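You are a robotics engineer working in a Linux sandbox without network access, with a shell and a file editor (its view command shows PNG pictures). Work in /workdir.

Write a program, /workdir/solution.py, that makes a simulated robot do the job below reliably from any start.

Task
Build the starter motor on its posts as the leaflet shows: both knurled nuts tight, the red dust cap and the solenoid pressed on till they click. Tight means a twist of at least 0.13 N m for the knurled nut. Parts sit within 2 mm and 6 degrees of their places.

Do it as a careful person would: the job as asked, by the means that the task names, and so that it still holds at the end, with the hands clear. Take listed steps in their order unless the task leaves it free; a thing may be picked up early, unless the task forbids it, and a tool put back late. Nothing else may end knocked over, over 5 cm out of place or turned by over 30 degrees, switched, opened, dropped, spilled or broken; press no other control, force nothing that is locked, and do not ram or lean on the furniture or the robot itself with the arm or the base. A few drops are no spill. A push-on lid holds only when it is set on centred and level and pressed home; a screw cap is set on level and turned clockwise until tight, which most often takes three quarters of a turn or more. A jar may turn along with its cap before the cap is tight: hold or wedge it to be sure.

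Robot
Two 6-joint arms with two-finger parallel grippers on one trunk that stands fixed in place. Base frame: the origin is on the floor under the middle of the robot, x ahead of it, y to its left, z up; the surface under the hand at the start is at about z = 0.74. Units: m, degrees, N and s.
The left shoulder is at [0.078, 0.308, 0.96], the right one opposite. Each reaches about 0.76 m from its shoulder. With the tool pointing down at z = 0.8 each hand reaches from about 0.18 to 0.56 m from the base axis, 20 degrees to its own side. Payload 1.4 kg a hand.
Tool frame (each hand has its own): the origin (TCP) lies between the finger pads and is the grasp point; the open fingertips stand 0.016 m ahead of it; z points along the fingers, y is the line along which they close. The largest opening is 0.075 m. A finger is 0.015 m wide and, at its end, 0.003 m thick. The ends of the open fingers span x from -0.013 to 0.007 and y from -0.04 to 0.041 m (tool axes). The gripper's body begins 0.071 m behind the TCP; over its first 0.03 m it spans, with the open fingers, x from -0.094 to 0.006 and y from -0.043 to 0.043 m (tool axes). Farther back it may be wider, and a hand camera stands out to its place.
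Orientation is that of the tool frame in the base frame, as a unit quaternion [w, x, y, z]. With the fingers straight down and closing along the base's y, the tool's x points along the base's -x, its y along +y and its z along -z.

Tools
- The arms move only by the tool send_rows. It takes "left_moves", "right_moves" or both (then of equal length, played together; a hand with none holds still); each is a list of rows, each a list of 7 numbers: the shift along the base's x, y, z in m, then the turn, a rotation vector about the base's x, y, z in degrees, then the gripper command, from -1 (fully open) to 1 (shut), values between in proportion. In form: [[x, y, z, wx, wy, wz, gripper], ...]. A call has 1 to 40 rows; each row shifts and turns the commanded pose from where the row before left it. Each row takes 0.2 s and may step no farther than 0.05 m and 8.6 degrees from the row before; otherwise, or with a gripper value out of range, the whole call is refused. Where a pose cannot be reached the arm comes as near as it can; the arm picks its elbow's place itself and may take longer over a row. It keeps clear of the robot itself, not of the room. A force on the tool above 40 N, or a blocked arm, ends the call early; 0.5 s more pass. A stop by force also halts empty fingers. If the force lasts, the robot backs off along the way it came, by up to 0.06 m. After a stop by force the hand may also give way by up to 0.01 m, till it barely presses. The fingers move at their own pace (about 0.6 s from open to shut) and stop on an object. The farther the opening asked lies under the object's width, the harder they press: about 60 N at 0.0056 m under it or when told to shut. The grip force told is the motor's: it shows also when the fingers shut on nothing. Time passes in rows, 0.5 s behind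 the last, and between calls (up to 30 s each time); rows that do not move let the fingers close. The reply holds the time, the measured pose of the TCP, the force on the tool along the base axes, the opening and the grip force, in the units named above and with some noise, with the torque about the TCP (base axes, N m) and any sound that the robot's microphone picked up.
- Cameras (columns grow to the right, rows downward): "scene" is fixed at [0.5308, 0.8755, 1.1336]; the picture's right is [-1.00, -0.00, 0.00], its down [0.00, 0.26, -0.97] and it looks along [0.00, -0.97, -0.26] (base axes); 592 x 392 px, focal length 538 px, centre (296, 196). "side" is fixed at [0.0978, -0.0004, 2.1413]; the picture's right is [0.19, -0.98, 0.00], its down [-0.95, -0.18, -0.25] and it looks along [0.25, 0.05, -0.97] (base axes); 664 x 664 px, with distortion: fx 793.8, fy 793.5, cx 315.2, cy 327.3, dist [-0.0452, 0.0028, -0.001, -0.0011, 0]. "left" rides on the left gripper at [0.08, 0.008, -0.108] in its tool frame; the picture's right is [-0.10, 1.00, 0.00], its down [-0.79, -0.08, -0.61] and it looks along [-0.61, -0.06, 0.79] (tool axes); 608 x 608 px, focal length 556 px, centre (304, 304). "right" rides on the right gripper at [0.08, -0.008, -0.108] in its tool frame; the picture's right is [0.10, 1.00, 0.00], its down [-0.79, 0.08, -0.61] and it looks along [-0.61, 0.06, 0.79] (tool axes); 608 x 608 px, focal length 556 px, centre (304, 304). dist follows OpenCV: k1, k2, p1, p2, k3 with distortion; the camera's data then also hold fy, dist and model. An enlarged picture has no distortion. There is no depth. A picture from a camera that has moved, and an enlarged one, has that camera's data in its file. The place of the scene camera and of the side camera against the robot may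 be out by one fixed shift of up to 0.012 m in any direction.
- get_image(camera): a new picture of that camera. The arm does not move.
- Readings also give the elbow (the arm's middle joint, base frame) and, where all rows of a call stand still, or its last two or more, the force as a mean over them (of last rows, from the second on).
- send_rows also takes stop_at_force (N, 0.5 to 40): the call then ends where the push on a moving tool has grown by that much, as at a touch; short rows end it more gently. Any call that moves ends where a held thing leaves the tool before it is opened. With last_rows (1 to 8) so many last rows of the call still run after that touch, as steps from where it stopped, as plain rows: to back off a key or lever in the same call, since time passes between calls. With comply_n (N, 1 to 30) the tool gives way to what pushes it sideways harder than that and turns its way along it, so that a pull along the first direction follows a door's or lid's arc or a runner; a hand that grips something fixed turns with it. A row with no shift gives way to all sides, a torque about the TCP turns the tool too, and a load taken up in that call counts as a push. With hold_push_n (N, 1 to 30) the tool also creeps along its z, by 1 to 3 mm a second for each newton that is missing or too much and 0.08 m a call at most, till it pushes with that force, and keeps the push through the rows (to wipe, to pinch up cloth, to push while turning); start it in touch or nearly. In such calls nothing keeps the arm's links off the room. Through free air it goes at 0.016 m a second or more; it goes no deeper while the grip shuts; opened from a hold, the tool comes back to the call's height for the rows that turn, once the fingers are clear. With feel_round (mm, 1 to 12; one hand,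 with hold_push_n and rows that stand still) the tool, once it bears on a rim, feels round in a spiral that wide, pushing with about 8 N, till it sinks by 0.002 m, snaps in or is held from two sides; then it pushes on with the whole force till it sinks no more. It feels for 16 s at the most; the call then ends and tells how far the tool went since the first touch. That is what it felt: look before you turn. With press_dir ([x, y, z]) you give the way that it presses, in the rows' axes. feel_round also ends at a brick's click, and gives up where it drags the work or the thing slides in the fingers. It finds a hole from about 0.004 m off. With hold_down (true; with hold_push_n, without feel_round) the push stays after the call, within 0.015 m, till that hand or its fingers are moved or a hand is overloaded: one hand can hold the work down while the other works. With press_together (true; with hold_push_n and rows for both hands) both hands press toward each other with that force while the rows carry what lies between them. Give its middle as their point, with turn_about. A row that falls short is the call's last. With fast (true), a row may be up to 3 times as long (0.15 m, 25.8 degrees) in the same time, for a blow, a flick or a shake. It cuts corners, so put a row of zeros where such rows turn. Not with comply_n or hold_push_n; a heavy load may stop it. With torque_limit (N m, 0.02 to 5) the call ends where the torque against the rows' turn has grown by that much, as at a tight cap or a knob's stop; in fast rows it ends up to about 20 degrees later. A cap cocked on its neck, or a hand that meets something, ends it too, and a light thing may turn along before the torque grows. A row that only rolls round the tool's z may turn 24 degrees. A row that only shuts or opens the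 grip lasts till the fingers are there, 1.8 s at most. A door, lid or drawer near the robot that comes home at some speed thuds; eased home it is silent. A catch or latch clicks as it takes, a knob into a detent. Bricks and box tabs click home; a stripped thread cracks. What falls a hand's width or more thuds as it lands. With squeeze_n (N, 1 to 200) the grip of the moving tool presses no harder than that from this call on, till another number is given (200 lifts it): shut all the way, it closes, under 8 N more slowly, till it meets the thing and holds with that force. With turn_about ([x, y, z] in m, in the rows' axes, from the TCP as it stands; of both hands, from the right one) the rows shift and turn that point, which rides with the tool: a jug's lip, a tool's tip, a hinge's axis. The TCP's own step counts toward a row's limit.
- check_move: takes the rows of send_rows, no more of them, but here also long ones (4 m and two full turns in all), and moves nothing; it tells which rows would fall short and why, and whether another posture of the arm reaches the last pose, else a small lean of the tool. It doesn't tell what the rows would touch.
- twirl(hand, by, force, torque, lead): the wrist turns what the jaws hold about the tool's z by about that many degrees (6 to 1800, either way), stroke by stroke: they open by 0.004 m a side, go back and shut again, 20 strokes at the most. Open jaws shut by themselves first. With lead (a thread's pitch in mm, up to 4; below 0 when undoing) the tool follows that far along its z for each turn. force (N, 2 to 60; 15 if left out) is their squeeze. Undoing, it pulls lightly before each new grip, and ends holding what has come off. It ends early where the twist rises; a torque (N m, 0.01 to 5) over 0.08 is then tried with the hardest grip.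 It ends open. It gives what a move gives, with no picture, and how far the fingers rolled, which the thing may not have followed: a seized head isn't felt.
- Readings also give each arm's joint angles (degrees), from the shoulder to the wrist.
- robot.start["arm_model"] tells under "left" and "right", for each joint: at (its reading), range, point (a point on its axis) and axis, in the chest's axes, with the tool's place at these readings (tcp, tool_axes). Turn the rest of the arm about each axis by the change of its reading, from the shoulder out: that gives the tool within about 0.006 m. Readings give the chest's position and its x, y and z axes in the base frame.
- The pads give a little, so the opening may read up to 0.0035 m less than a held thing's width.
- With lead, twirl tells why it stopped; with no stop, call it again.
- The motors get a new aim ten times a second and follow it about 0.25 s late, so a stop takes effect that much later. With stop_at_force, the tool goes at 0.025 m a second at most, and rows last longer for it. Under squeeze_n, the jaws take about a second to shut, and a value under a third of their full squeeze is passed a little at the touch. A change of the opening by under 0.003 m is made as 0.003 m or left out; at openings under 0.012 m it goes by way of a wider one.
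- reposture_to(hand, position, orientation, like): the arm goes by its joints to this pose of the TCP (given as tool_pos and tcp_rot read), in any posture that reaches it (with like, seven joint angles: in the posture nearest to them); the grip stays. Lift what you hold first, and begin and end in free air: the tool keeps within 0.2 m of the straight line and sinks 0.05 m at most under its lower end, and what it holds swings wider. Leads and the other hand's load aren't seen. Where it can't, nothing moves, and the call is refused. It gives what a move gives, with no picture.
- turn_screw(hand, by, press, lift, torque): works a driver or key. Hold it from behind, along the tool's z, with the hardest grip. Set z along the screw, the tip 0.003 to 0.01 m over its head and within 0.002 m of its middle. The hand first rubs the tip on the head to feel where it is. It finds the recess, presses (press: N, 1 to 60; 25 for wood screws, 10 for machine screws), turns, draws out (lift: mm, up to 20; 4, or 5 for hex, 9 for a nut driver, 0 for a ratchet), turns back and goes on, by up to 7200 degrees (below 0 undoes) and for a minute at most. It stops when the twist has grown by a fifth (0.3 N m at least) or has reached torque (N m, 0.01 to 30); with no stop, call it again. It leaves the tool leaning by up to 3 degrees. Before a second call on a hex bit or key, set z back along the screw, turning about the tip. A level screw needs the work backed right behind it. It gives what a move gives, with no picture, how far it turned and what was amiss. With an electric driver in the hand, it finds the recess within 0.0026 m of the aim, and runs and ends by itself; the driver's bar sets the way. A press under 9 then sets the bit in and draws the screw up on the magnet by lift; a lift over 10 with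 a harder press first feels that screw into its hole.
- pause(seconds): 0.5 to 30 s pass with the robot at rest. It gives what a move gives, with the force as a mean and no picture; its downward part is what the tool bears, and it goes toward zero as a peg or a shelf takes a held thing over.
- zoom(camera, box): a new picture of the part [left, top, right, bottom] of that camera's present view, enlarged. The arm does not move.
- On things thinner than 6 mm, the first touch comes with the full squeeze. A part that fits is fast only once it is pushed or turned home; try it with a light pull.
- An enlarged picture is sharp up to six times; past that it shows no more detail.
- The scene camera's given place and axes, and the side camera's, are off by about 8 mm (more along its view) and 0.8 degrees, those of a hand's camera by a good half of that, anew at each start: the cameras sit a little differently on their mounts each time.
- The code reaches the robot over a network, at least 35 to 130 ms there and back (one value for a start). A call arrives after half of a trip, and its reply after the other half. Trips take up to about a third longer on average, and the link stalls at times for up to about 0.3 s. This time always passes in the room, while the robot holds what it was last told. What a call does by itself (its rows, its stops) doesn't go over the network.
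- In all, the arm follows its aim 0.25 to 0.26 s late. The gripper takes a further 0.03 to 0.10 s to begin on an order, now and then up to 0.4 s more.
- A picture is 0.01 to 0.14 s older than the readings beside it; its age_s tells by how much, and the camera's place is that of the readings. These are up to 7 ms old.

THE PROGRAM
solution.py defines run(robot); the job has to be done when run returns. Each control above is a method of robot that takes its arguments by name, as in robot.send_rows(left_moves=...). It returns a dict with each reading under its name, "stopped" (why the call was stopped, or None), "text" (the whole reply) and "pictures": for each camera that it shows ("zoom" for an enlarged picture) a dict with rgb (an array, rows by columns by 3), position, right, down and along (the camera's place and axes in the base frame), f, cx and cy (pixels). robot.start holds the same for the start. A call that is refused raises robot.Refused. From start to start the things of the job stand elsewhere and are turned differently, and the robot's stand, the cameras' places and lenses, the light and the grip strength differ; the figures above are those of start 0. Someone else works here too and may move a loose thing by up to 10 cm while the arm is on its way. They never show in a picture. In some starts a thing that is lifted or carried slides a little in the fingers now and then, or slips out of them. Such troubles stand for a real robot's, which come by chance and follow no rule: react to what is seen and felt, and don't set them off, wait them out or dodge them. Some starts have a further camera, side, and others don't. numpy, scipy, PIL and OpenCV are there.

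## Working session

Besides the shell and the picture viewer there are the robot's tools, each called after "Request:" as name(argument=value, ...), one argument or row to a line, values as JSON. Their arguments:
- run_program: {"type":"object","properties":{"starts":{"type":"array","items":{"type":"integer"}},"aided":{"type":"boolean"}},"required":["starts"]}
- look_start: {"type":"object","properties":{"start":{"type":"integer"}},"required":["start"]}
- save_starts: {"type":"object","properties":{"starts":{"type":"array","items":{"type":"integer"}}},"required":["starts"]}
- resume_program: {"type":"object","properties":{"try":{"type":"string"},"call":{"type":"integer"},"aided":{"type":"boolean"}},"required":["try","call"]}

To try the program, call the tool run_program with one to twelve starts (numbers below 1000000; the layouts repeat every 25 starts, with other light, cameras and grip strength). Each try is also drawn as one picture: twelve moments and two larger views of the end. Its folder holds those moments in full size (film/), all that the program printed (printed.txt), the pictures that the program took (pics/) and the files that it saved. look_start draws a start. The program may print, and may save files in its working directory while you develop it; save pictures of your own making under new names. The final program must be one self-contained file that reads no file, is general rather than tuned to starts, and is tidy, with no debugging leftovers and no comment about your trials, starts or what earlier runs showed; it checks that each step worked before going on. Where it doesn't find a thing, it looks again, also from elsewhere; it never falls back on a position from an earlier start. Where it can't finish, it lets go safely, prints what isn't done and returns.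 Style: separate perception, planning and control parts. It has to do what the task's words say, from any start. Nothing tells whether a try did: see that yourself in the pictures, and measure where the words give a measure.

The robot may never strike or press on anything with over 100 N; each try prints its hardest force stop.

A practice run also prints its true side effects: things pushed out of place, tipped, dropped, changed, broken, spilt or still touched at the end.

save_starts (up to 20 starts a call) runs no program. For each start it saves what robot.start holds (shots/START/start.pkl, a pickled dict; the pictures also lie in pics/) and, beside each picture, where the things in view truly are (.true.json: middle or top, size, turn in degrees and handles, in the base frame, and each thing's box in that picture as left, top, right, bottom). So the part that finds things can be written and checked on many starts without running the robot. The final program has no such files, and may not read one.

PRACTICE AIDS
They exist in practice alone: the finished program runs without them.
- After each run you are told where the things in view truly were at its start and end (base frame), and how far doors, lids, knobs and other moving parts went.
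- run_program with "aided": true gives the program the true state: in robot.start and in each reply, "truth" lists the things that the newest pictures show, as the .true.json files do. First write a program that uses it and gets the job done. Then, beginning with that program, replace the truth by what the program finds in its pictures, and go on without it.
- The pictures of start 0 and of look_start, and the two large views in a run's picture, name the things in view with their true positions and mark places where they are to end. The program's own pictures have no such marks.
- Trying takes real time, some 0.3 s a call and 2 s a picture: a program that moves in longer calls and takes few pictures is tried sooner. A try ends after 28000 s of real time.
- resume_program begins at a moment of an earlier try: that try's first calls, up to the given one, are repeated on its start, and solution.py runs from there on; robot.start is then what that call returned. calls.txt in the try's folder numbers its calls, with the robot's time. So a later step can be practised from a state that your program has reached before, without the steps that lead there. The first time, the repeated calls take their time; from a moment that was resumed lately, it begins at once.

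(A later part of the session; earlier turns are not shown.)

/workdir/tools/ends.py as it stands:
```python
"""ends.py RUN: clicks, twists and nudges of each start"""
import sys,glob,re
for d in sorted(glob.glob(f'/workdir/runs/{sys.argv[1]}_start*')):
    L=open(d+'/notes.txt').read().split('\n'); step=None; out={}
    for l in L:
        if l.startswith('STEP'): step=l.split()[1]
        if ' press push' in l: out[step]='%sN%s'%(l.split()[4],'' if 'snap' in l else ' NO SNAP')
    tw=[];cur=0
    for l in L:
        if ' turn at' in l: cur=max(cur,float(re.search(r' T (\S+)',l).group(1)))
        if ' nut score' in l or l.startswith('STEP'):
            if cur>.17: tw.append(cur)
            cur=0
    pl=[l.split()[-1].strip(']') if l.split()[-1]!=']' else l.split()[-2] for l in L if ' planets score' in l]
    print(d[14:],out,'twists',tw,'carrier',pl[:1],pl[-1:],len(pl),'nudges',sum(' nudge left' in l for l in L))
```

Request:
run_program(
  starts=[50,65,59,52,70,71,76,78,79,81,84,86],
)

```text
start 50: the program ran to its end; ended at 816 s after 453 calls; force stops 0; side effects: none; picture: runs/049_start50/film.png
truly, at the start (base frame, m): pinion drive middle [0.488, -0.347, 0.758], turned 39.0 degrees; shift fork middle [0.684, -0.181, 0.748], turned 85.0 degrees; ring gear middle [0.322, 0.226, 0.75], turned -139.0 degrees; planet carrier middle [0.695, -0.278, 0.773], turned -55.0 degrees; planet gear middle [0.367, 0.124, 0.756], turned -55.0 degrees; planet gear middle [0.687, -0.083, 0.744], turned 174.0 degrees; planet gear middle [0.686, 0.054, 0.744], turned -174.0 degrees; gear cover plate middle [0.405, 0.197, 0.758], turned 88.0 degrees; starter armature middle [0.544, 0.31, 0.791], turned -53.0 degrees; field frame middle [0.718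, 0.205, 0.77], turned -86.0 degrees; brush plate middle [0.488, 0.134, 0.759], turned -32.0 degrees; end bracket middle [0.497, 0.218, 0.764], turned -90.0 degrees; solenoid plunger middle [0.327, -0.183, 0.762], turned 39.0 degrees; return spring middle [0.601, 0.049, 0.763], turned -164.0 degrees; knurled nut middle [0.335, -0.283, 0.746], turned 30.0 degrees; knurled nut middle [0.495, -0.201, 0.758], turned -52.0 degrees
truly, at the end (base frame, m): pinion drive middle [0.477, 0.004, 0.785], turned -40.0 degrees; shift fork middle [0.684, -0.181, 0.748], turned 85.0 degrees; ring gear middle [0.322, 0.226, 0.75], turned -139.0 degrees; planet carrier middle [0.695, -0.278, 0.773], turned -55.0 degrees; planet gear middle [0.367, 0.124, 0.756], turned -55.0 degrees; planet gear middle [0.687, -0.083, 0.744], turned 174.0 degrees; planet gear middle [0.686, 0.054, 0.744], turned -174.0 degrees; gear cover plate middle [0.405, 0.197, 0.758], turned 88.0 degrees; starter armature middle [0.544, 0.31, 0.791], turned -53.0 degrees; field frame middle [0.718, 0.205, 0.77], turned -86.0 degrees; brush plate middle [0.488, 0.134, 0.759], turned -32.0 degrees; end bracket middle [0.497, 0.218, 0.764], turned -90.0 degrees; solenoid plunger middle [0.327, -0.183, 0.762], turned 39.0 degrees; return spring middle [0.601, 0.049, 0.763], turned -164.0 degrees; knurled nut middle [0.335, -0.283, 0.746], turned 30.0 degrees; knurled nut middle [0.495, -0.201, 0.758], turned -52.0 degrees
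Trying again, since the pinion drive is not where it was.
Trying again, since the pinion drive can't be found.
Trying again, since the pinion drive can't be found.
Trying again, since the pinion drive can't be found.
Trying again, since the pinion drive can't be found.
Trying again, since the pinion drive can't be found.

start 65: the program ran to its end; ended at 1796 s after 1193 calls; force stops 0; side effects: none; picture: runs/049_start65/film.png
truly, at the start (base frame, m): pinion drive middle [0.47, -0.082, 0.773], turned -152.0 degrees; shift fork middle [0.686, 0.321, 0.748], turned 111.0 degrees; ring gear middle [0.381, 0.282, 0.762], turned 43.0 degrees; planet carrier middle [0.688, -0.191, 0.773], turned -166.0 degrees; planet gear middle [0.348, 0.017, 0.747], turned -90.0 degrees; planet gear middle [0.345, -0.214, 0.744], turned 135.0 degrees; planet gear middle [0.333, -0.118, 0.744], turned -66.0 degrees; gear cover plate middle [0.327, 0.201, 0.751], turned -3.0 degrees; starter armature middle [0.552, 0.41, 0.791], turned 49.0 degrees; field frame middle [0.705, 0.13, 0.77], turned 87.0 degrees; brush plate middle [0.478, 0.214, 0.759], turned 176.0 degrees; end bracket middle [0.497, 0.318, 0.764], turned -90.0 degrees; solenoid plunger middle [0.323, -0.04, 0.762], turned -135.0 degrees; return spring middle [0.318, 0.082, 0.751], turned -21.0 degrees; knurled nut middle [0.402, -0.09, 0.758], turned 71.0 degrees; knurled nut middle [0.368, 0.092, 0.758], turned 3.0 degrees
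truly, at the end (base frame, m): pinion drive middle [0.477, 0.105, 0.785], turned -95.0 degrees; shift fork middle [0.477, 0.078, 0.807], turned -90.0 degrees; ring gear middle [0.478, 0.105, 0.817], turned 81.0 degrees; planet carrier middle [0.478, 0.105, 0.79], turned -92.0 degrees; planet gear middle [0.47, 0.093, 0.819], turned -26.0 degrees; planet gear middle [0.471, 0.117, 0.819], turned -25.0 degrees; planet gear middle [0.491, 0.104, 0.819], turned -101.0 degrees; starter armature middle [0.478, 0.105, 0.866], turned 34.0 degrees; field frame middle [0.477, 0.105, 0.856], turned -88.0 degrees; brush plate middle [0.477, 0.105, 0.899], turned 90.0 degrees; end bracket middle [0.478, 0.104, 0.91], turned -90.0 degrees; solenoid plunger middle [0.477, 0.047, 0.829], turned -179.0 degrees; knurled nut middle [0.515, 0.105, 0.918], turned 85.0 degrees; knurled nut middle [0.439, 0.105, 0.917], turned -50.0 degrees; dust cap middle [0.477, 0.104, 0.919], turned -22.0 degrees; starter solenoid coil middle [0.477, 0.047, 0.853], turned -90.0 degrees
Trying again, since the pinion drive is not where it was.
Trying again, since the planet gear lies too deep in the hand.
Trying again, since the planet gear lies too deep in the hand.
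Trying again, since the planet gear lies too deep in the hand.
Trying again, since the planet gear lies too deep in the hand.
Trying again, since the solenoid lies otherwise than was planned for.
Trying again, since the solenoid lies otherwise than was planned for.
Trying again, since the solenoid lies otherwise than was planned for.

start 59: the program ran to its end; ended at 1517 s after 1004 calls; force stops 0; side effects: none; picture: runs/049_start59/film.png
truly, at the start (base frame, m): pinion drive middle [0.44, -0.28, 0.757], turned -172.0 degrees; shift fork middle [0.283, 0.039, 0.748], turned -81.0 degrees; ring gear middle [0.311, 0.327, 0.758], turned 43.0 degrees; planet carrier middle [0.627, 0.148, 0.773], turned -94.0 degrees; planet gear middle [0.587, -0.008, 0.756], turned 106.0 degrees; planet gear middle [0.258, -0.168, 0.744], turned 63.0 degrees; planet gear middle [0.624, -0.083, 0.744], turned -121.0 degrees; gear cover plate middle [0.292, -0.055, 0.754], turned -75.0 degrees; starter armature middle [0.304, 0.197, 0.803], turned 89.0 degrees; field frame middle [0.548, 0.073, 0.792], turned -61.0 degrees; brush plate middle [0.454, 0.175, 0.759], turned -90.0 degrees; end bracket middle [0.447, 0.268, 0.764], turned -90.0 degrees; solenoid plunger middle [0.271, -0.198, 0.751], turned -178.0 degrees; return spring middle [0.656, -0.118, 0.751], turned -84.0 degrees; knurled nut middle [0.368, -0.269, 0.746], turned -61.0 degrees; knurled nut middle [0.665, -0.051, 0.746], turned -86.0 degrees
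truly, at the end (base frame, m): pinion drive middle [0.427, 0.055, 0.785], turned -30.0 degrees; shift fork middle [0.427, 0.028, 0.807], turned -91.0 degrees; ring gear middle [0.427, 0.055, 0.817], turned -128.0 degrees; planet carrier middle [0.427, 0.055, 0.79], turned -89.0 degrees; planet gear middle [0.42, 0.044, 0.819], turned 49.0 degrees; planet gear middle [0.441, 0.055, 0.819], turned -97.0 degrees; planet gear middle [0.42, 0.067, 0.819], turned 98.0 degrees; gear cover plate middle [0.427, 0.055, 0.83], turned -5.0 degrees; starter armature middle [0.427, 0.055, 0.866], turned 103.0 degrees; field frame middle [0.427, 0.055, 0.856], turned -88.0 degrees; brush plate middle [0.427, 0.055, 0.899], turned -90.0 degrees; end bracket middle [0.427, 0.054, 0.91], turned -90.0 degrees; solenoid plunger middle [0.426, -0.003, 0.829], turned -150.0 degrees; return spring middle [0.427, -0.003, 0.852], turned -56.0 degrees; knurled nut middle [0.389, 0.055, 0.917], turned -101.0 degrees; knurled nut middle [0.465, 0.055, 0.918], turned -106.0 degrees
Trying again, since the solenoid has left the hand.

start 52: the program ran to its end; ended at 1488 s after 973 calls; force stops 0; side effects: none; picture: runs/049_start52/film.png
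truly, at the start (base frame, m): pinion drive middle [0.481, -0.278, 0.758], turned -30.0 degrees; shift fork middle [0.348, 0.314, 0.76], turned -129.0 degrees; ring gear middle [0.278, 0.207, 0.756], turned -160.0 degrees; planet carrier middle [0.613, -0.156, 0.773], turned 174.0 degrees; planet gear middle [0.282, 0.13, 0.744], turned -53.0 degrees; planet gear middle [0.628, -0.076, 0.744], turned -176.0 degrees; planet gear middle [0.569, -0.09, 0.756], turned -19.0 degrees; gear cover plate middle [0.313, -0.003, 0.758], turned -150.0 degrees; starter armature middle [0.592, 0.188, 0.803], turned 51.0 degrees; field frame middle [0.623, 0.299, 0.786], turned 43.0 degrees; brush plate middle [0.454, 0.175, 0.759], turned -90.0 degrees; end bracket middle [0.46, 0.295, 0.764], turned -23.0 degrees; solenoid plunger middle [0.641, 0.103, 0.762], turned -21.0 degrees; return spring middle [0.342, 0.06, 0.763], turned -156.0 degrees; knurled nut middle [0.52, 0.209, 0.758], turned 137.0 degrees; knurled nut middle [0.33, -0.203, 0.758], turned -75.0 degrees
truly, at the end (base frame, m): pinion drive middle [0.427, 0.056, 0.785], turned 77.0 degrees; shift fork middle [0.428, 0.027, 0.807], turned -89.0 degrees; ring gear middle [0.427, 0.055, 0.817], turned -68.0 degrees; planet carrier middle [0.427, 0.055, 0.79], turned 148.0 degrees; planet gear middle [0.421, 0.067, 0.819], turned 164.0 degrees; planet gear middle [0.42, 0.044, 0.819], turned 158.0 degrees; planet gear middle [0.441, 0.055, 0.819], turned -6.0 degrees; gear cover plate middle [0.428, 0.055, 0.83], turned -105.0 degrees; starter armature middle [0.428, 0.055, 0.866], turned 52.0 degrees; field frame middle [0.428, 0.055, 0.856], turned -88.0 degrees; brush plate middle [0.428, 0.055, 0.899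], turned -90.0 degrees; end bracket middle [0.428, 0.055, 0.91], turned -90.0 degrees; solenoid plunger middle [0.428, -0.003, 0.829], turned 28.0 degrees; return spring middle [0.427, -0.003, 0.852], turned -140.0 degrees; knurled nut middle [0.389, 0.055, 0.917], turned 66.0 degrees; knurled nut middle [0.465, 0.055, 0.918], turned -70.0 degrees
Trying again, since the planet gear is not where it was.
Trying again, since the field frame lies otherwise than was planned for.
Trying again, since the grip has missed the dust cap.

start 70: the program ran to its end; ended at 1698 s after 1077 calls; force stops 0; side effects: none; picture: runs/049_start70/film.png
truly, at the start (base frame, m): pinion drive middle [0.261, 0.004, 0.773], turned 180.0 degrees; shift fork middle [0.571, -0.032, 0.752], turned 76.0 degrees; ring gear middle [0.262, 0.082, 0.762], turned -121.0 degrees; planet carrier middle [0.24, -0.111, 0.773], turned -111.0 degrees; planet gear middle [0.579, 0.202, 0.744], turned -79.0 degrees; planet gear middle [0.334, -0.293, 0.744], turned -91.0 degrees; planet gear middle [0.457, 0.129, 0.756], turned 130.0 degrees; gear cover plate middle [0.247, 0.212, 0.756], turned 19.0 degrees; starter armature middle [0.567, -0.12, 0.791], turned -106.0 degrees; field frame middle [0.581, 0.259, 0.786], turned -2.0 degrees; brush plate middle [0.388, 0.207, 0.759], turned 81.0 degrees; end bracket middle [0.416, 0.364, 0.752], turned -70.0 degrees; solenoid plunger middle [0.236, -0.043, 0.762], turned 34.0 degrees; return spring middle [0.573, 0.092, 0.751], turned 99.0 degrees; knurled nut middle [0.495, -0.268, 0.746], turned 120.0 degrees; knurled nut middle [0.292, -0.284, 0.746], turned -8.0 degrees
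truly, at the end (base frame, m): pinion drive middle [0.377, 0.055, 0.785], turned -150.0 degrees; shift fork middle [0.378, 0.028, 0.807], turned -89.0 degrees; ring gear middle [0.378, 0.055, 0.817], turned 45.0 degrees; planet carrier middle [0.377, 0.055, 0.79], turned -90.0 degrees; planet gear middle [0.371, 0.043, 0.819], turned 157.0 degrees; planet gear middle [0.371, 0.066, 0.819], turned 26.0 degrees; gear cover plate middle [0.378, 0.055, 0.83], turned 88.0 degrees; starter armature middle [0.378, 0.054, 0.866], turned -105.0 degrees; field frame middle [0.378, 0.054, 0.856], turned -92.0 degrees; brush plate middle [0.378, 0.054, 0.899], turned 90.0 degrees; end bracket middle [0.378, 0.054, 0.91], turned -90.0 degrees; solenoid plunger middle [0.377, -0.003, 0.829], turned -97.0 degrees; knurled nut middle [0.339, 0.055, 0.917], turned 117.0 degrees; knurled nut middle [0.415, 0.055, 0.918], turned 20.0 degrees; dust cap middle [0.378, 0.054, 0.919], turned 144.0 degrees; starter solenoid coil middle [0.377, -0.003, 0.852], turned -90.0 degrees
Trying again, since the ring gear is not where it was.
Trying again, since the planet gear has shifted in the hand.
Trying again, since the hand has met something.
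Trying again, since the hand has met something.
Trying again, since the hand has met something.
Trying again, since the hand has met something.

start 71: the program ran to its end; ended at 762 s after 408 calls; force stops 0; side effects: none; picture: runs/049_start71/film.png
truly, at the start (base frame, m): pinion drive middle [0.567, -0.323, 0.761], turned 126.0 degrees; shift fork middle [0.579, 0.076, 0.752], turned -27.0 degrees; ring gear middle [0.262, -0.112, 0.762], turned 170.0 degrees; planet carrier middle [0.585, -0.134, 0.773], turned -92.0 degrees; planet gear middle [0.223, 0.013, 0.744], turned -61.0 degrees; planet gear middle [0.278, -0.016, 0.756], turned -40.0 degrees; planet gear middle [0.397, -0.307, 0.756], turned -40.0 degrees; gear cover plate middle [0.55, -0.031, 0.758], turned -111.0 degrees; starter armature middle [0.474, 0.085, 0.803], turned -180.0 degrees; field frame middle [0.398, 0.245, 0.78], turned 135.0 degrees; brush plate middle [0.346, 0.076, 0.759], turned 53.0 degrees; end bracket middle [0.27, 0.264, 0.752], turned 105.0 degrees; solenoid plunger middle [0.217, -0.048, 0.762], turned 14.0 degrees; return spring middle [0.269, -0.246, 0.763], turned -41.0 degrees; knurled nut middle [0.232, 0.052, 0.746], turned 71.0 degrees; knurled nut middle [0.347, -0.369, 0.746], turned -178.0 degrees
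truly, at the end (base frame, m): pinion drive middle [0.587, -0.15, 0.758], turned -33.0 degrees; shift fork middle [0.579, 0.076, 0.752], turned -27.0 degrees; ring gear middle [0.262, -0.112, 0.762], turned 170.0 degrees; planet carrier middle [0.566, -0.102, 0.759], turned 28.0 degrees; planet gear middle [0.223, 0.013, 0.744], turned -61.0 degrees; planet gear middle [0.278, -0.016, 0.756], turned -40.0 degrees; planet gear middle [0.397, -0.307, 0.756], turned -40.0 degrees; gear cover plate middle [0.55, -0.031, 0.758], turned -111.0 degrees; starter armature middle [0.474, 0.085, 0.803], turned -180.0 degrees; field frame middle [0.398, 0.245, 0.78], turned 135.0 degrees; brush plate middle [0.346, 0.076, 0.759], turned 53.0 degrees; end bracket middle [0.27, 0.264, 0.752], turned 105.0 degrees; solenoid plunger middle [0.217, -0.048, 0.762], turned 14.0 degrees; knurled nut middle [0.232, 0.052, 0.746], turned 71.0 degrees; knurled nut middle [0.347, -0.369, 0.746], turned -178.0 degrees; dust cap middle [0.308, -0.26, 0.758], turned 128.0 degrees
Trying again, since the pinion drive has left the hand.
Trying again, since the pinion drive can't be found.
Trying again, since the pinion drive can't be found.
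Trying again, since the pinion drive can't be found.
Trying again, since the pinion drive can't be found.
Trying again, since the pinion drive can't be found.
Trying again, since the pinion drive can't be found.

start 76: the program ran to its end; ended at 1773 s after 1196 calls; force stops 0; side effects: none; picture: runs/049_start76/film.png
truly, at the start (base frame, m): pinion drive middle [0.481, -0.22, 0.773], turned 127.0 degrees; shift fork middle [0.557, 0.219, 0.76], turned 133.0 degrees; ring gear middle [0.329, 0.314, 0.75], turned -25.0 degrees; planet carrier middle [0.453, -0.318, 0.753], turned -165.0 degrees; planet gear middle [0.558, -0.277, 0.756], turned -31.0 degrees; planet gear middle [0.614, -0.178, 0.747], turned -90.0 degrees; planet gear middle [0.544, -0.238, 0.756], turned 28.0 degrees; gear cover plate middle [0.511, 0.336, 0.746], turned -177.0 degrees; starter armature middle [0.626, -0.011, 0.791], turned -21.0 degrees; field frame middle [0.631, 0.083, 0.786], turned 178.0 degrees; brush plate middle [0.415, 0.101, 0.759], turned -88.0 degrees; end bracket middle [0.389, 0.22, 0.764], turned 89.0 degrees; solenoid plunger middle [0.274, -0.272, 0.762], turned 109.0 degrees; return spring middle [0.517, -0.174, 0.763], turned 177.0 degrees; knurled nut middle [0.638, -0.268, 0.746], turned 7.0 degrees; knurled nut middle [0.309, 0.032, 0.758], turned 48.0 degrees
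truly, at the end (base frame, m): pinion drive middle [0.427, 0.005, 0.785], turned 101.0 degrees; shift fork middle [0.427, -0.023, 0.807], turned -89.0 degrees; ring gear middle [0.427, 0.005, 0.817], turned 120.0 degrees; planet carrier middle [0.427, 0.005, 0.79], turned 31.0 degrees; planet gear middle [0.44, 0.005, 0.819], turned 156.0 degrees; planet gear middle [0.421, -0.007, 0.819], turned -159.0 degrees; planet gear middle [0.42, 0.016, 0.819], turned 95.0 degrees; gear cover plate middle [0.428, 0.005, 0.83], turned 79.0 degrees; starter armature middle [0.428, 0.005, 0.866], turned -31.0 degrees; field frame middle [0.428, 0.005, 0.856], turned -89.0 degrees; brush plate middle [0.428, 0.005, 0.899], turned -90.0 degrees; end bracket middle [0.427, 0.005, 0.91], turned 90.0 degrees; solenoid plunger middle [0.427, -0.052, 0.829], turned 62.0 degrees; return spring middle [0.427, -0.053, 0.852], turned -164.0 degrees; knurled nut middle [0.465, 0.005, 0.918], turned 18.0 degrees; knurled nut middle [0.389, 0.005, 0.917], turned -7.0 degrees
Trying again, since the planet gear lies too deep in the hand.
Trying again, since the planet gear is not where it was.

start 78: the program ran to its end; ended at 1493 s after 981 calls; force stops 0; side effects: none; picture: runs/049_start78/film.png
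truly, at the start (base frame, m): pinion drive middle [0.605, -0.15, 0.761], turned 96.0 degrees; shift fork middle [0.368, 0.008, 0.76], turned -118.0 degrees; ring gear middle [0.333, 0.411, 0.762], turned -19.0 degrees; planet carrier middle [0.424, -0.084, 0.785], turned 11.0 degrees; planet gear middle [0.512, 0.011, 0.756], turned 44.0 degrees; planet gear middle [0.584, 0.112, 0.756], turned -120.0 degrees; planet gear middle [0.53, -0.072, 0.756], turned 30.0 degrees; gear cover plate middle [0.284, 0.06, 0.753], turned -3.0 degrees; starter armature middle [0.271, 0.21, 0.791], turned -61.0 degrees; field frame middle [0.634, 0.336, 0.786], turned -169.0 degrees; brush plate middle [0.46, 0.26, 0.759], turned -126.0 degrees; end bracket middle [0.451, 0.402, 0.764], turned -148.0 degrees; solenoid plunger middle [0.653, -0.05, 0.762], turned 147.0 degrees; return spring middle [0.626, 0.233, 0.746], turned -87.0 degrees; knurled nut middle [0.337, -0.164, 0.746], turned -53.0 degrees; knurled nut middle [0.305, -0.11, 0.758], turned 39.0 degrees
truly, at the end (base frame, m): pinion drive middle [0.427, 0.155, 0.785], turned 72.0 degrees; shift fork middle [0.428, 0.127, 0.807], turned -90.0 degrees; ring gear middle [0.427, 0.155, 0.817], turned -8.0 degrees; planet carrier middle [0.427, 0.155, 0.79], turned 27.0 degrees; planet gear middle [0.421, 0.167, 0.819], turned -159.0 degrees; planet gear middle [0.42, 0.144, 0.819], turned -155.0 degrees; planet gear middle [0.441, 0.155, 0.819], turned -63.0 degrees; gear cover plate middle [0.428, 0.155, 0.83], turned -101.0 degrees; starter armature middle [0.428, 0.155, 0.866], turned -17.0 degrees; field frame middle [0.427, 0.155, 0.856], turned -89.0 degrees; brush plate middle [0.427, 0.155, 0.899], turned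 -90.0 degrees; end bracket middle [0.428, 0.155, 0.91], turned 90.0 degrees; solenoid plunger middle [0.427, 0.097, 0.829], turned 176.0 degrees; return spring middle [0.427, 0.098, 0.852], turned 149.0 degrees; knurled nut middle [0.465, 0.155, 0.918], turned -28.0 degrees; knurled nut middle [0.389, 0.155, 0.917], turned 32.0 degrees
Trying again, since the pinion drive has shifted in the hand.
Trying again, since the planet gear lies too deep in the hand.
Trying again, since the brush plate has left the hand.

start 79: the program ran to its end; ended at 1845 s after 1163 calls; force stops 0; side effects: none; picture: runs/049_start79/film.png
truly, at the start (base frame, m): pinion drive middle [0.642, 0.116, 0.761], turned -151.0 degrees; shift fork middle [0.262, 0.194, 0.748], turned -111.0 degrees; ring gear middle [0.277, 0.296, 0.756], turned -75.0 degrees; planet carrier middle [0.553, -0.292, 0.773], turned 41.0 degrees; planet gear middle [0.278, 0.018, 0.744], turned 139.0 degrees; planet gear middle [0.325, -0.051, 0.756], turned -47.0 degrees; planet gear middle [0.38, -0.315, 0.744], turned 133.0 degrees; gear cover plate middle [0.339, 0.131, 0.758], turned -177.0 degrees; starter armature middle [0.531, 0.155, 0.803], turned -126.0 degrees; field frame middle [0.542, 0.3, 0.792], turned 83.0 degrees; brush plate middle [0.439, 0.159, 0.759], turned -68.0 degrees; end bracket middle [0.447, 0.268, 0.764], turned -90.0 degrees; solenoid plunger middle [0.27, -0.126, 0.762], turned -64.0 degrees; return spring middle [0.364, -0.142, 0.763], turned 93.0 degrees; knurled nut middle [0.435, -0.166, 0.758], turned -176.0 degrees; knurled nut middle [0.282, 0.118, 0.746], turned 59.0 degrees
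truly, at the end (base frame, m): pinion drive middle [0.427, 0.055, 0.785], turned 99.0 degrees; shift fork middle [0.428, 0.028, 0.807], turned -88.0 degrees; ring gear middle [0.427, 0.055, 0.817], turned 13.0 degrees; planet carrier middle [0.427, 0.055, 0.79], turned 148.0 degrees; planet gear middle [0.42, 0.044, 0.819], turned -143.0 degrees; planet gear middle [0.441, 0.055, 0.819], turned -11.0 degrees; planet gear middle [0.421, 0.067, 0.819], turned -9.0 degrees; gear cover plate middle [0.428, 0.055, 0.83], turned -142.0 degrees; starter armature middle [0.427, 0.055, 0.866], turned -122.0 degrees; field frame middle [0.428, 0.055, 0.856], turned -92.0 degrees; brush plate middle [0.428, 0.055, 0.899], turned -90.0 degrees; end bracket middle [0.427, 0.055, 0.91], turned -90.0 degrees; solenoid plunger middle [0.427, -0.002, 0.829], turned -91.0 degrees; knurled nut middle [0.465, 0.056, 0.918], turned -177.0 degrees; knurled nut middle [0.389, 0.055, 0.917], turned 127.0 degrees; dust cap middle [0.427, 0.055, 0.919], turned 129.0 degrees
Trying again, since the planet gear has left the hand.
Trying again, since the planet gear lies too deep in the hand.
Trying again, since the planet gear lies too deep in the hand.
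Trying again, since the planet gear has shifted in the hand.
Trying again, since the hand has met something.
Trying again, since the brush plate is not where it was.
Trying again, since the dust cap lies otherwise than was planned for.

start 81: the program ran to its end; ended at 1498 s after 998 calls; force stops 0; side effects: none; picture: runs/049_start81/film.png
truly, at the start (base frame, m): pinion drive middle [0.323, 0.106, 0.773], turned 101.0 degrees; shift fork middle [0.598, 0.141, 0.76], turned -90.0 degrees; ring gear middle [0.313, 0.412, 0.75], turned -41.0 degrees; planet carrier middle [0.469, -0.218, 0.753], turned -149.0 degrees; planet gear middle [0.336, 0.162, 0.756], turned -157.0 degrees; planet gear middle [0.532, 0.049, 0.756], turned 87.0 degrees; planet gear middle [0.397, -0.141, 0.756], turned -29.0 degrees; gear cover plate middle [0.377, 0.293, 0.758], turned -161.0 degrees; starter armature middle [0.434, -0.019, 0.803], turned 15.0 degrees; field frame middle [0.271, 0.32, 0.786], turned 128.0 degrees; brush plate middle [0.454, 0.225, 0.759], turned -90.0 degrees; end bracket middle [0.607, 0.27, 0.763], turned -142.0 degrees; solenoid plunger middle [0.652, -0.138, 0.762], turned 80.0 degrees; return spring middle [0.373, 0.177, 0.763], turned 156.0 degrees; knurled nut middle [0.565, -0.147, 0.758], turned 162.0 degrees; knurled nut middle [0.324, -0.2, 0.748], turned -4.0 degrees
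truly, at the end (base frame, m): pinion drive middle [0.427, 0.105, 0.785], turned 57.0 degrees; shift fork middle [0.427, 0.077, 0.807], turned -90.0 degrees; ring gear middle [0.426, 0.105, 0.817], turned -13.0 degrees; planet carrier middle [0.427, 0.105, 0.79], turned 31.0 degrees; planet gear middle [0.44, 0.105, 0.819], turned -123.0 degrees; planet gear middle [0.42, 0.116, 0.819], turned 91.0 degrees; planet gear middle [0.42, 0.093, 0.819], turned 134.0 degrees; gear cover plate middle [0.427, 0.105, 0.83], turned 148.0 degrees; starter armature middle [0.426, 0.105, 0.866], turned 61.0 degrees; field frame middle [0.427, 0.105, 0.856], turned -88.0 degrees; brush plate middle [0.427, 0.105, 0.899], turned -90.0 degrees; end bracket middle [0.426, 0.104, 0.91], turned -90.0 degrees; solenoid plunger middle [0.427, 0.047, 0.829], turned 125.0 degrees; return spring middle [0.427, 0.047, 0.852], turned 174.0 degrees; knurled nut middle [0.465, 0.105, 0.918], turned 162.0 degrees; knurled nut middle [0.389, 0.105, 0.917], turned 145.0 degrees
Trying again, since the pinion drive has shifted in the hand.
Trying again, since the field frame lies otherwise than was planned for.
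Trying again, since the dust cap is not where it was.
Trying again, since the solenoid lies otherwise than was planned for.
Trying again, since the solenoid lies otherwise than was planned for.

start 84: the program ran to its end; ended at 1565 s after 1083 calls; force stops 0; side effects: none; picture: runs/049_start84/film.png
truly, at the start (base frame, m): pinion drive middle [0.44, -0.28, 0.757], turned -172.0 degrees; shift fork middle [0.283, 0.04, 0.748], turned -81.0 degrees; ring gear middle [0.311, 0.327, 0.758], turned 43.0 degrees; planet carrier middle [0.627, 0.148, 0.773], turned -94.0 degrees; planet gear middle [0.587, -0.008, 0.756], turned 106.0 degrees; planet gear middle [0.259, -0.168, 0.744], turned 63.0 degrees; planet gear middle [0.624, -0.082, 0.744], turned -121.0 degrees; gear cover plate middle [0.292, -0.055, 0.754], turned -75.0 degrees; starter armature middle [0.304, 0.197, 0.803], turned 89.0 degrees; field frame middle [0.548, 0.073, 0.792], turned -61.0 degrees; brush plate middle [0.454, 0.175, 0.759], turned -90.0 degrees; end bracket middle [0.447, 0.268, 0.764], turned -90.0 degrees; solenoid plunger middle [0.271, -0.198, 0.751], turned -178.0 degrees; return spring middle [0.656, -0.118, 0.751], turned -84.0 degrees; knurled nut middle [0.368, -0.268, 0.746], turned -61.0 degrees; knurled nut middle [0.666, -0.051, 0.746], turned -86.0 degrees
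truly, at the end (base frame, m): pinion drive middle [0.427, 0.055, 0.785], turned -32.0 degrees; shift fork middle [0.427, 0.028, 0.807], turned -90.0 degrees; ring gear middle [0.427, 0.055, 0.817], turned -132.0 degrees; planet carrier middle [0.427, 0.055, 0.79], turned -90.0 degrees; planet gear middle [0.421, 0.044, 0.819], turned 128.0 degrees; planet gear middle [0.441, 0.055, 0.819], turned -97.0 degrees; planet gear middle [0.42, 0.067, 0.819], turned 95.0 degrees; gear cover plate middle [0.428, 0.055, 0.83], turned -136.0 degrees; starter armature middle [0.428, 0.055, 0.866], turned 89.0 degrees; field frame middle [0.428, 0.055, 0.856], turned -88.0 degrees; brush plate middle [0.428, 0.055, 0.899], turned -90.0 degrees; end bracket middle [0.427, 0.055, 0.91], turned -90.0 degrees; solenoid plunger middle [0.427, -0.003, 0.829], turned -150.0 degrees; return spring middle [0.427, -0.003, 0.852], turned -55.0 degrees; knurled nut middle [0.389, 0.055, 0.917], turned -112.0 degrees; knurled nut middle [0.465, 0.055, 0.918], turned -99.0 degrees
Trying again, since the planet gear is not where it was.
Trying again, since the gear cover plate has left the hand.
Trying again, since the solenoid has left the hand.

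start 86: the program ran to its end; ended at 1807 s after 1074 calls; force stops 0; side effects: none; picture: runs/049_start86/film.png
truly, at the start (base frame, m): pinion drive middle [0.62, 0.011, 0.761], turned 60.0 degrees; shift fork middle [0.316, -0.089, 0.76], turned -118.0 degrees; ring gear middle [0.34, 0.206, 0.762], turned 61.0 degrees; planet carrier middle [0.543, -0.044, 0.785], turned 72.0 degrees; planet gear middle [0.277, 0.045, 0.744], turned -5.0 degrees; planet gear middle [0.277, -0.315, 0.744], turned 89.0 degrees; planet gear middle [0.348, -0.243, 0.756], turned -8.0 degrees; gear cover plate middle [0.361, 0.088, 0.758], turned 13.0 degrees; starter armature middle [0.521, 0.253, 0.791], turned -79.0 degrees; field frame middle [0.621, 0.199, 0.786], turned 54.0 degrees; brush plate middle [0.454, 0.075, 0.759], turned -90.0 degrees; end bracket middle [0.447, 0.168, 0.764], turned -90.0 degrees; solenoid plunger middle [0.524, 0.035, 0.774], turned -162.0 degrees; return spring middle [0.281, -0.203, 0.751], turned -172.0 degrees; knurled nut middle [0.448, -0.176, 0.758], turned 55.0 degrees; knurled nut middle [0.6, -0.261, 0.758], turned -36.0 degrees
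truly, at the end (base frame, m): pinion drive middle [0.427, -0.045, 0.785], turned -104.0 degrees; shift fork middle [0.427, -0.072, 0.807], turned -90.0 degrees; ring gear middle [0.427, -0.045, 0.817], turned 108.0 degrees; planet carrier middle [0.427, -0.045, 0.79], turned 32.0 degrees; planet gear middle [0.42, -0.034, 0.819], turned 144.0 degrees; planet gear middle [0.421, -0.057, 0.819], turned -6.0 degrees; planet gear middle [0.44, -0.045, 0.819], turned 79.0 degrees; gear cover plate middle [0.427, -0.045, 0.83], turned -43.0 degrees; starter armature middle [0.427, -0.045, 0.866], turned -95.0 degrees; field frame middle [0.427, -0.045, 0.856], turned -92.0 degrees; brush plate middle [0.427, -0.045, 0.899], turned -90.0 degrees; end bracket middle [0.427, -0.046, 0.91], turned -90.0 degrees; solenoid plunger middle [0.427, -0.103, 0.829], turned -87.0 degrees; return spring middle [0.426, -0.103, 0.852], turned 148.0 degrees; knurled nut middle [0.389, -0.045, 0.917], turned 20.0 degrees; knurled nut middle [0.465, -0.045, 0.918], turned -25.0 degrees
Trying again, since the pinion drive has shifted in the hand.
Trying again, since the pinion drive has shifted in the hand.
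Trying again, since the pinion drive has shifted in the hand.
Trying again, since the pinion drive has shifted in the hand.
Trying again, since the grip has missed the pinion drive.
```

```bash
cd /workdir; cp solution_046.py solution.py; cp -r src src_049; grep -v "^ *[0-9]* [0-9.]* \(housing\|board\)" runs/049_start50/notes.txt | cut -c1-220 | head -70
```

```text
 31 77.5 candidate kind field frame credit 0.78 at [717.36 212.51 768.29] score [0.8  0.73 0.82] n [503 604 482]
 32 77.5 candidate kind armature credit 0.8 at [543.01 315.87 790.05] score [0.81 0.77 0.82] n [425 475 463]
 33 77.5 candidate kind dust cap credit 0.8 at [ 391.95 -388.05  745.6 ] score [0.78 0.82 0.8 ] n [153 217 203]
 34 77.5 candidate kind solenoid credit 0.81 at [582.15  -0.19 771.27] score [0.85 0.83 0.74] n [376 397 393]
 35 77.5 candidate kind ring gear credit 0.72 at [321.93 230.26 748.4 ] score [0.8  0.7  0.64] n [404 384 365]
 36 77.5 candidate kind brush plate credit 0.7 at [488.26 139.36 756.98] score [0.74 0.75 0.66] n [492 513 523]
 37 77.5 candidate kind end bracket credit 0.73 at [495.71 223.94 762.66] score [0.83 0.56 0.81] n [666 597 519]
 38 77.5 candidate kind gear cover plate credit 0.79 at [404.04 202.31 756.86] score [0.8  0.77 0.79] n [408 379 382]
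 39 77.5 candidate kind pinion drive credit 0.75 at [ 491.54 -343.43  757.48] score [0.81 0.74 0.7 ] n [345 355 330]
 40 77.5 candidate kind planet carrier credit 0.42 at [ 697.48 -268.9   772.16] score [0.55 0.7  0.2 ] n [434 421 427]
 41 77.5 candidate kind planet carrier credit 0.13 at [ 323.94 -189.84  752.37] score [0.27 0.21] n [281 358]
 42 77.5 candidate kind planet carrier credit 0.19 at [288.82 -35.72 772.56] score [0.1  0.26 0.24] n [246 161 163]
 43 77.5 candidate kind solenoid plunger credit 0.73 at [ 329.29 -179.16  761.3 ] score [0.65 0.8 ] n [225 225]
 44 77.5 candidate kind shift fork credit 0.64 at [ 686.84 -175.16  746.85] score [0.73 0.64 0.69] n [202 209 202]
 45 77.5 candidate kind knurled nut credit 0.89 at [ 498.11 -196.13  756.16] score [0.97 0.87 0.84] n [105 105 127]
 46 77.5 candidate kind knurled nut credit 0.81 at [ 338.66 -279.64  745.4 ] score [0.86 0.79 0.8 ] n [108 106 106]
 47 77.5 candidate kind knurled nut credit 0.24 at [ 343.8  -273.94  747.47] score [0.28 0.43 0.03] n [218 240  87]
 48 77.5 candidate kind knurled nut credit 0.12 at [ 505.94 -202.2   758.96] score [0.43 0.26 0.29] n [231 200 193]
 49 77.5 candidate kind planet gear credit 0.92 at [687.25  61.31 743.28] score [0.83 0.96 0.96] n [ 89 104 104]
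 50 77.5 candidate kind planet gear credit 0.82 at [367.5  128.39 755.14] score [0.85 0.94 0.67] n [103 104 107]
 51 77.5 candidate kind planet gear credit 0.75 at [688.35 -76.54 743.32] score [0.88 0.87 0.52] n [103 104 104]
 52 77.5 candidate kind planet gear credit 0.21 at [495.24  -7.42 759.49] score [0.17 0.26] n [75 44]
 53 77.5 candidate kind planet gear credit 0.49 at [603.74  55.47 758.95] score [0.52 0.37 0.57] n [104 103 104]
 54 77.5 candidate kind return spring credit 0.82 at [601.86  55.48 761.19] score [0.86 0.84 0.74] n [112 112 102]
 55 77.5 candidate kind return spring credit 0.42 at [511.52   7.61 757.01] score [0.46 0.39] n [102 103]
 56 77.5 candidate kind return spring credit 0.42 at [366.09 129.07 758.29] score [0.38 0.45 0.43] n [112 112 112]
 57 77.5 found missing [] doubtful [('planet carrier', np.float64(0.42))]
 58 116.0 candidate kind planet carrier credit 0.71 at [ 698.43 -270.05  772.32] score [0.78 0.56 0.78] n [433 431 433]
 59 116.0 found missing [] doubtful []
 60 116.0 found missing [] doubtful []
FOUND field frame 0.78 [717 213 769] t90, dust cap 0.80 [ 392 -388  746] t6, armature 0.80 [543 316 790] t0, solenoid 0.81 [582   0 772] t90, ring gear 0.72 [322 230 749] t0, brush plate 0.70 [488 139 758] t0, gear cover
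STEP s0 call 48 t 116 real 308 in calls 76 cpu 48 MB 351
 61 116.0 == kind pinion drive hand right cost 5.5 tilt 70.0 lift 0.016 direct True
 62 128.8 locate score [0.08] n [283] moved [2.8  1.72 0.09 0.05 0.04 0.16] paint 0.05
 63 128.8 TROUBLE trouble the pinion drive is not where it was
 64 148.6 candidate kind pinion drive credit 0.44 at [ 429.6  -301.76  756.73] score [0.43 0.39 0.51] n [381 386 386]
 65 148.6 candidate kind pinion drive credit 0.13 at [ 399.99 -297.53  760.02] score [0.22 0.37 0.36] n [320 322 177]
 66 148.6 candidate kind pinion drive credit 0.21 at [ 418.63 -315.78  757.49] score [0.33 0.23 0.35] n [352 336 352]
 67 148.6 found missing [] doubtful [('pinion drive', np.float64(0.44))]
 68 156.3 candidate kind pinion drive credit 0.45 at [ 428.33 -301.49  757.46] score [0.44 0.46 0.43] n [383 356 381]
 69 156.3 candidate kind pinion drive credit 0.15 at [ 415.11 -283.61  767.5 ] score [0.35 0.18 0.14] n [305 308 304]
 70 156.3 candidate kind pinion drive credit 0.07 at [ 415.72 -320.48  757.22] score [0.16 0.19 0.21] n [318 318 306]
 71 156.3 found missing [] doubtful [('pinion drive', np.float64(0.45))]
 72 166.7 candidate kind pinion drive credit 0.5 at [ 428.89 -301.21  758.49] score [0.55 0.44 0.51] n [357 384 355]
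 73 166.7 candidate kind pinion drive credit 0.16 at [ 421.22 -318.95  757.45] score [0.36 0.25 0.16] n [294 307 305]
 74 166.7 candidate kind pinion drive credit 0.18 at [ 410.46 -295.39  761.21] score [0.36 0.22 0.14] n [306 287 297]
 75 166.7 found missing [] doubtful []
FOUND pinion drive 0.50 [ 429 -301  757] t90
 76 166.7 == kind pinion drive hand right cost 5.0 tilt -40.0 lift 0.016 direct True
 77 175.0 locate score [0.42] n [388] moved [ 2.49  0.82  0.74 -0.02 -0.09  0.27] paint 0.67
 78 177.7 at grip miss [ 0.21  0.92 -0.93  0.02 -0.09  0.02]
 79 179.2 shut width 0.024 miss [ 0.93  1.55  0.16  0.11 -0.45  0.19]
 80 180.2 lifted lag 2.9487740527537984 strain [ 0.01  0.24  0.05  0.21 -0.33  0.08]
 81 181.2 lifted lag 3.0605135050257655 strain [-0.08  0.59  0.34 -0.78 -0.21  0.23]
 82 193.6 load score [0.42 0.5 ] n [335 338] anchors [0.78 0.82] moved [ 0.72 -0.51 -0.9  -1.22 -0.75  0.15]
 83 193.6 miss miss [ 1.13  1.77 -1.42  2.04  0.49 -0.11] foot [-0.24 -1.42 44.42]
 84 196.2 load score [0.47 0.42] n [324 304] anchors [0.78 0.81] moved [ 0.34 -0.46 -0.28 -0.81 -0.46  0.09]
 85 196.2 miss miss [ 0.51  0.47  1.23  2.59  0.95 -0.18] foot [ 0.38 -0.13 41.77]
 86 197.5 swing foot [ 0.29  0.21 38.12] strain [-0.13  0.06  0.05  0.06  0.06 -0.07]
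 87 198.4 swing foot [ 0.37  0.2  38.12] strain [-0.12  0.19  0.06  0.07  0.06 -0.07]
 88 199.4 swing foot [ 0.24  0.25 38.12] strain [-0.08  0.31  0.05  0.06  0.07 -0.06]
 89 200.3 swing foot [-0.07  0.44 38.08] strain [-0.05  0.37  0.04  0.05  0.28 -0.03]
 90 201.3 swing foot [-0.06  0.45 37.93] strain [-0.05  0.45  0.06  0.05  0.29 -0.03]
 91 206.2 wiggle foot [-0.94  1.46 31.82] strain [-0.27 -0.94  0.57 -0.03 -0.49  0.16]
 92 207.1 swing foot [-1.26  1.93 30.85] strain [-0.21 -0.11  1.21 -0.51 -0.07  0.43]
 93 208.1 swing foot [-1.49  2.31 30.76] strain [-0.2   0.29  1.14 -0.4   0.16  0.35]
 94 209.0 swing foot [-1.6   2.31 30.62] strain [-0.19  0.42  1.22 -0.49  0.19  0.35]
 95 210.0 swing foot [-1.98  2.87 30.12] strain [-0.06  0.36  1.13 -0.29  0.9   0.35]
 96 210.9 swing foot [-1.99  2.85 30.28] strain [-0.06  0.55  1.11 -0.29  0.89  0.35]
 97 215.7 wiggle foot [-0.   -1.22 23.91] strain [-0.01 -0.66  0.38 -0.06 -0.79 -0.13]
```

```bash
cd /workdir; grep -v "^ *[0-9]* [0-9.]* \(housing\|board\)" runs/049_start71/notes.txt | cut -c1-200 | head -40; python3 tools/ends.py 049; grep -h lifted runs/049_*/notes.txt | awk '{print $5}' | sort -g | tail -3
```

```text
 30 74.0 candidate kind field frame credit 0.75 at [389.   245.89 779.17] score [0.77 0.79] n [399 283]
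 31 74.0 candidate kind armature credit 0.73 at [465.23  86.09 801.99] score [0.8  0.75 0.65] n [438 459 418]
 32 74.0 candidate kind dust cap credit 0.74 at [ 300.43 -260.33  757.33] score [0.78 0.71 0.75] n [200 237 221]
 33 74.0 candidate kind solenoid credit 0.76 at [ 360.9  -231.03  770.87] score [0.78 0.73 0.77] n [445 487 494]
 34 74.0 candidate kind ring gear credit 0.8 at [ 252.74 -111.88  761.65] score [0.89 0.82 0.71] n [355 402 402]
 35 74.0 candidate kind brush plate credit 0.77 at [336.71  76.07 758.89] score [0.78 0.77 0.75] n [523 501 502]
 36 74.0 candidate kind end bracket credit 0.69 at [260.01 263.83 751.85] score [0.77 0.61 0.7 ] n [678 698 688]
 37 74.0 candidate kind gear cover plate credit 0.83 at [540.85 -30.09 758.41] score [0.84 0.82 0.83] n [412 357 414]
 38 74.0 candidate kind pinion drive credit 0.78 at [ 560.4  -321.89  759.94] score [0.89 0.73 0.7 ] n [394 362 388]
 39 74.0 candidate kind planet carrier credit 0.31 at [664.83 141.59 753.03] score [0.28 0.3  0.49] n [147  42  70]
 40 74.0 candidate kind planet carrier credit 0.62 at [ 576.82 -132.91  771.48] score [0.64 0.62 0.59] n [436 439 378]
 41 74.0 candidate kind planet carrier credit 0.14 at [194.2  -56.68 752.88] score [0.27 0.25 0.22] n [357 324 228]
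 42 74.0 candidate kind solenoid plunger credit 0.6 at [208.23 -48.48 762.27] score [0.57 0.64 0.57] n [221 219 201]
 43 74.0 candidate kind solenoid plunger credit 0.23 at [207.76 -66.35 751.5 ] score [0.23 0.42 0.2 ] n [217 191  80]
 44 74.0 candidate kind solenoid plunger credit 0.18 at [564.65  81.94 751.46] score [0.31 0.21 0.32] n [150 185 191]
 45 74.0 candidate kind shift fork credit 0.36 at [570.46  76.78 752.28] score [0.33 0.48 0.36] n [213 198 207]
 46 74.0 candidate kind shift fork credit 0.19 at [182.01 185.9  747.53] score [0.18 0.22 0.24] n [204 203 180]
 47 74.0 candidate kind shift fork credit 0.2 at [655.18 140.8  748.52] score [0.23 0.   0.64] n [193   0  26]
 48 74.0 candidate kind knurled nut credit 0.9 at [ 339.76 -369.38  745.68] score [0.84 0.95 0.91] n [113 106 106]
 49 74.0 candidate kind knurled nut credit 0.89 at [222.94  51.71 745.88] score [0.89 0.9  0.89] n [105 105 122]
 50 74.0 candidate kind knurled nut credit 0.42 at [222.47  55.95 749.24] score [0.38 0.37 0.49] n [179 107 223]
 51 74.0 candidate kind knurled nut credit 0.18 at [ 349.84 -366.13  747.98] score [0.21 0.24 0.54] n [201 198 238]
 52 74.0 candidate kind planet gear credit 0.84 at [ 389.4  -306.94  756.11] score [0.79 0.9  0.83] n [103 103 103]
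 53 74.0 candidate kind planet gear credit 0.74 at [268.42 -16.99 756.45] score [0.56 0.84 0.84] n [114 103 104]
 54 74.0 candidate kind planet gear credit 0.82 at [213.66  13.23 744.43] score [0.86 0.82 0.79] n [103 103 103]
 55 74.0 candidate kind planet gear credit 0.51 at [ 262.45 -244.2   760.82] score [0.49 0.44 0.87] n [ 58 104  25]
 56 74.0 candidate kind planet gear credit 0.46 at [182.94 -51.48 748.02] score [0.26 0.66] n [104 104]
 57 74.0 candidate kind return spring credit 0.79 at [ 262.17 -246.88  762.28] score [0.74 0.83] n [106 111]
 58 74.0 candidate kind return spring credit 0.33 at [ 390.54 -305.1   758.75] score [0.44 0.27 0.35] n [112 112 112]
 59 74.0 candidate kind return spring credit 0.35 at [270.6  -17.28 758.06] score [0.33 0.37 0.47] n [112 111  79]
 60 74.0 found missing [] doubtful [('planet carrier', np.float64(0.62)), ('solenoid plunger', np.float64(0.6)), ('shift fork', np.float64(0.36))]
 61 129.0 candidate kind planet carrier credit 0.68 at [ 577.53 -133.51  773.17] score [0.79 0.72 0.55] n [405 422 439]
 62 129.0 candidate kind solenoid plunger credit 0.67 at [208.54 -47.49 763.  ] score [0.81 0.55 0.66] n [216 221 220]
 63 129.0 candidate kind shift fork credit 0.76 at [569.3   76.88 752.78] score [0.86 0.84 0.58] n [214 208 208]
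 64 129.0 found missing [] doubtful []
 65 129.0 found missing [] doubtful []
FOUND field frame 0.75 [389 246 780] t0, dust cap 0.74 [ 300 -260  758] t0, armature 0.73 [465  86 803] t0, ring gear 0.80 [ 253 -112  762] t0, brush plate 0.77 [337  76 759] t0, solenoid 0.76 [ 361 -
STEP s0 call 55 t 129 real 333 in calls 86 cpu 55 MB 370
 66 129.0 == kind pinion drive hand right cost 3.5 tilt 60.0 lift 0.009000000000000001 direct True
 67 143.4 locate score [0.61] n [337] moved [ 1.29  1.51  0.37 -0.88  1.    0.08] paint 0.69
049_start50 {} twists [] carrier [] [] 0 nudges 0
049_start52 {'s12': '12N', 's17': '18N'} twists [0.28, 0.25, 0.27] carrier ['-1.24'] ['-1.24'] 1 nudges 0
049_start59 {'s12': '15N', 's17': '18N'} twists [0.18, 0.25, 0.33] carrier ['0.42'] ['0.42'] 1 nudges 0
049_start65 {'s12': '12N', 's17': '18N'} twists [0.39, 0.23] carrier ['-1.67'] ['-1.67'] 1 nudges 0
049_start70 {'s12': '12N', 's17': '18N'} twists [0.27, 0.31, 0.28] carrier ['-0.03'] ['-0.03'] 1 nudges 0
049_start71 {} twists [] carrier [] [] 0 nudges 0
049_start76 {'s12': '12N', 's17': '18N'} twists [0.25, 0.26, 0.28] carrier ['2.12'] ['2.12'] 1 nudges 0
049_start78 {'s12': '15N', 's17': '15N'} twists [0.27, 0.23, 0.33] carrier ['-2.21'] ['-2.21'] 1 nudges 0
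049_start79 {'s12': '15N', 's17': '18N'} twists [0.22, 0.26, 0.22] carrier ['-2.4'] ['-2.4'] 1 nudges 0
049_start81 {'s12': '12N', 's17': '18N'} twists [0.23, 0.26, 0.28] carrier ['1.08'] ['1.08'] 1 nudges 0
049_start84 {'s12': '9N', 's17': '18N'} twists [0.31, 0.31] carrier ['1.23'] ['1.23'] 1 nudges 0
049_start86 {'s12': '12N', 's17': '15N'} twists [0.18, 0.25, 0.28] carrier ['2.17'] ['2.17'] 1 nudges 0
10.84792984001895
10.858767785584579
14.237600057906528
```

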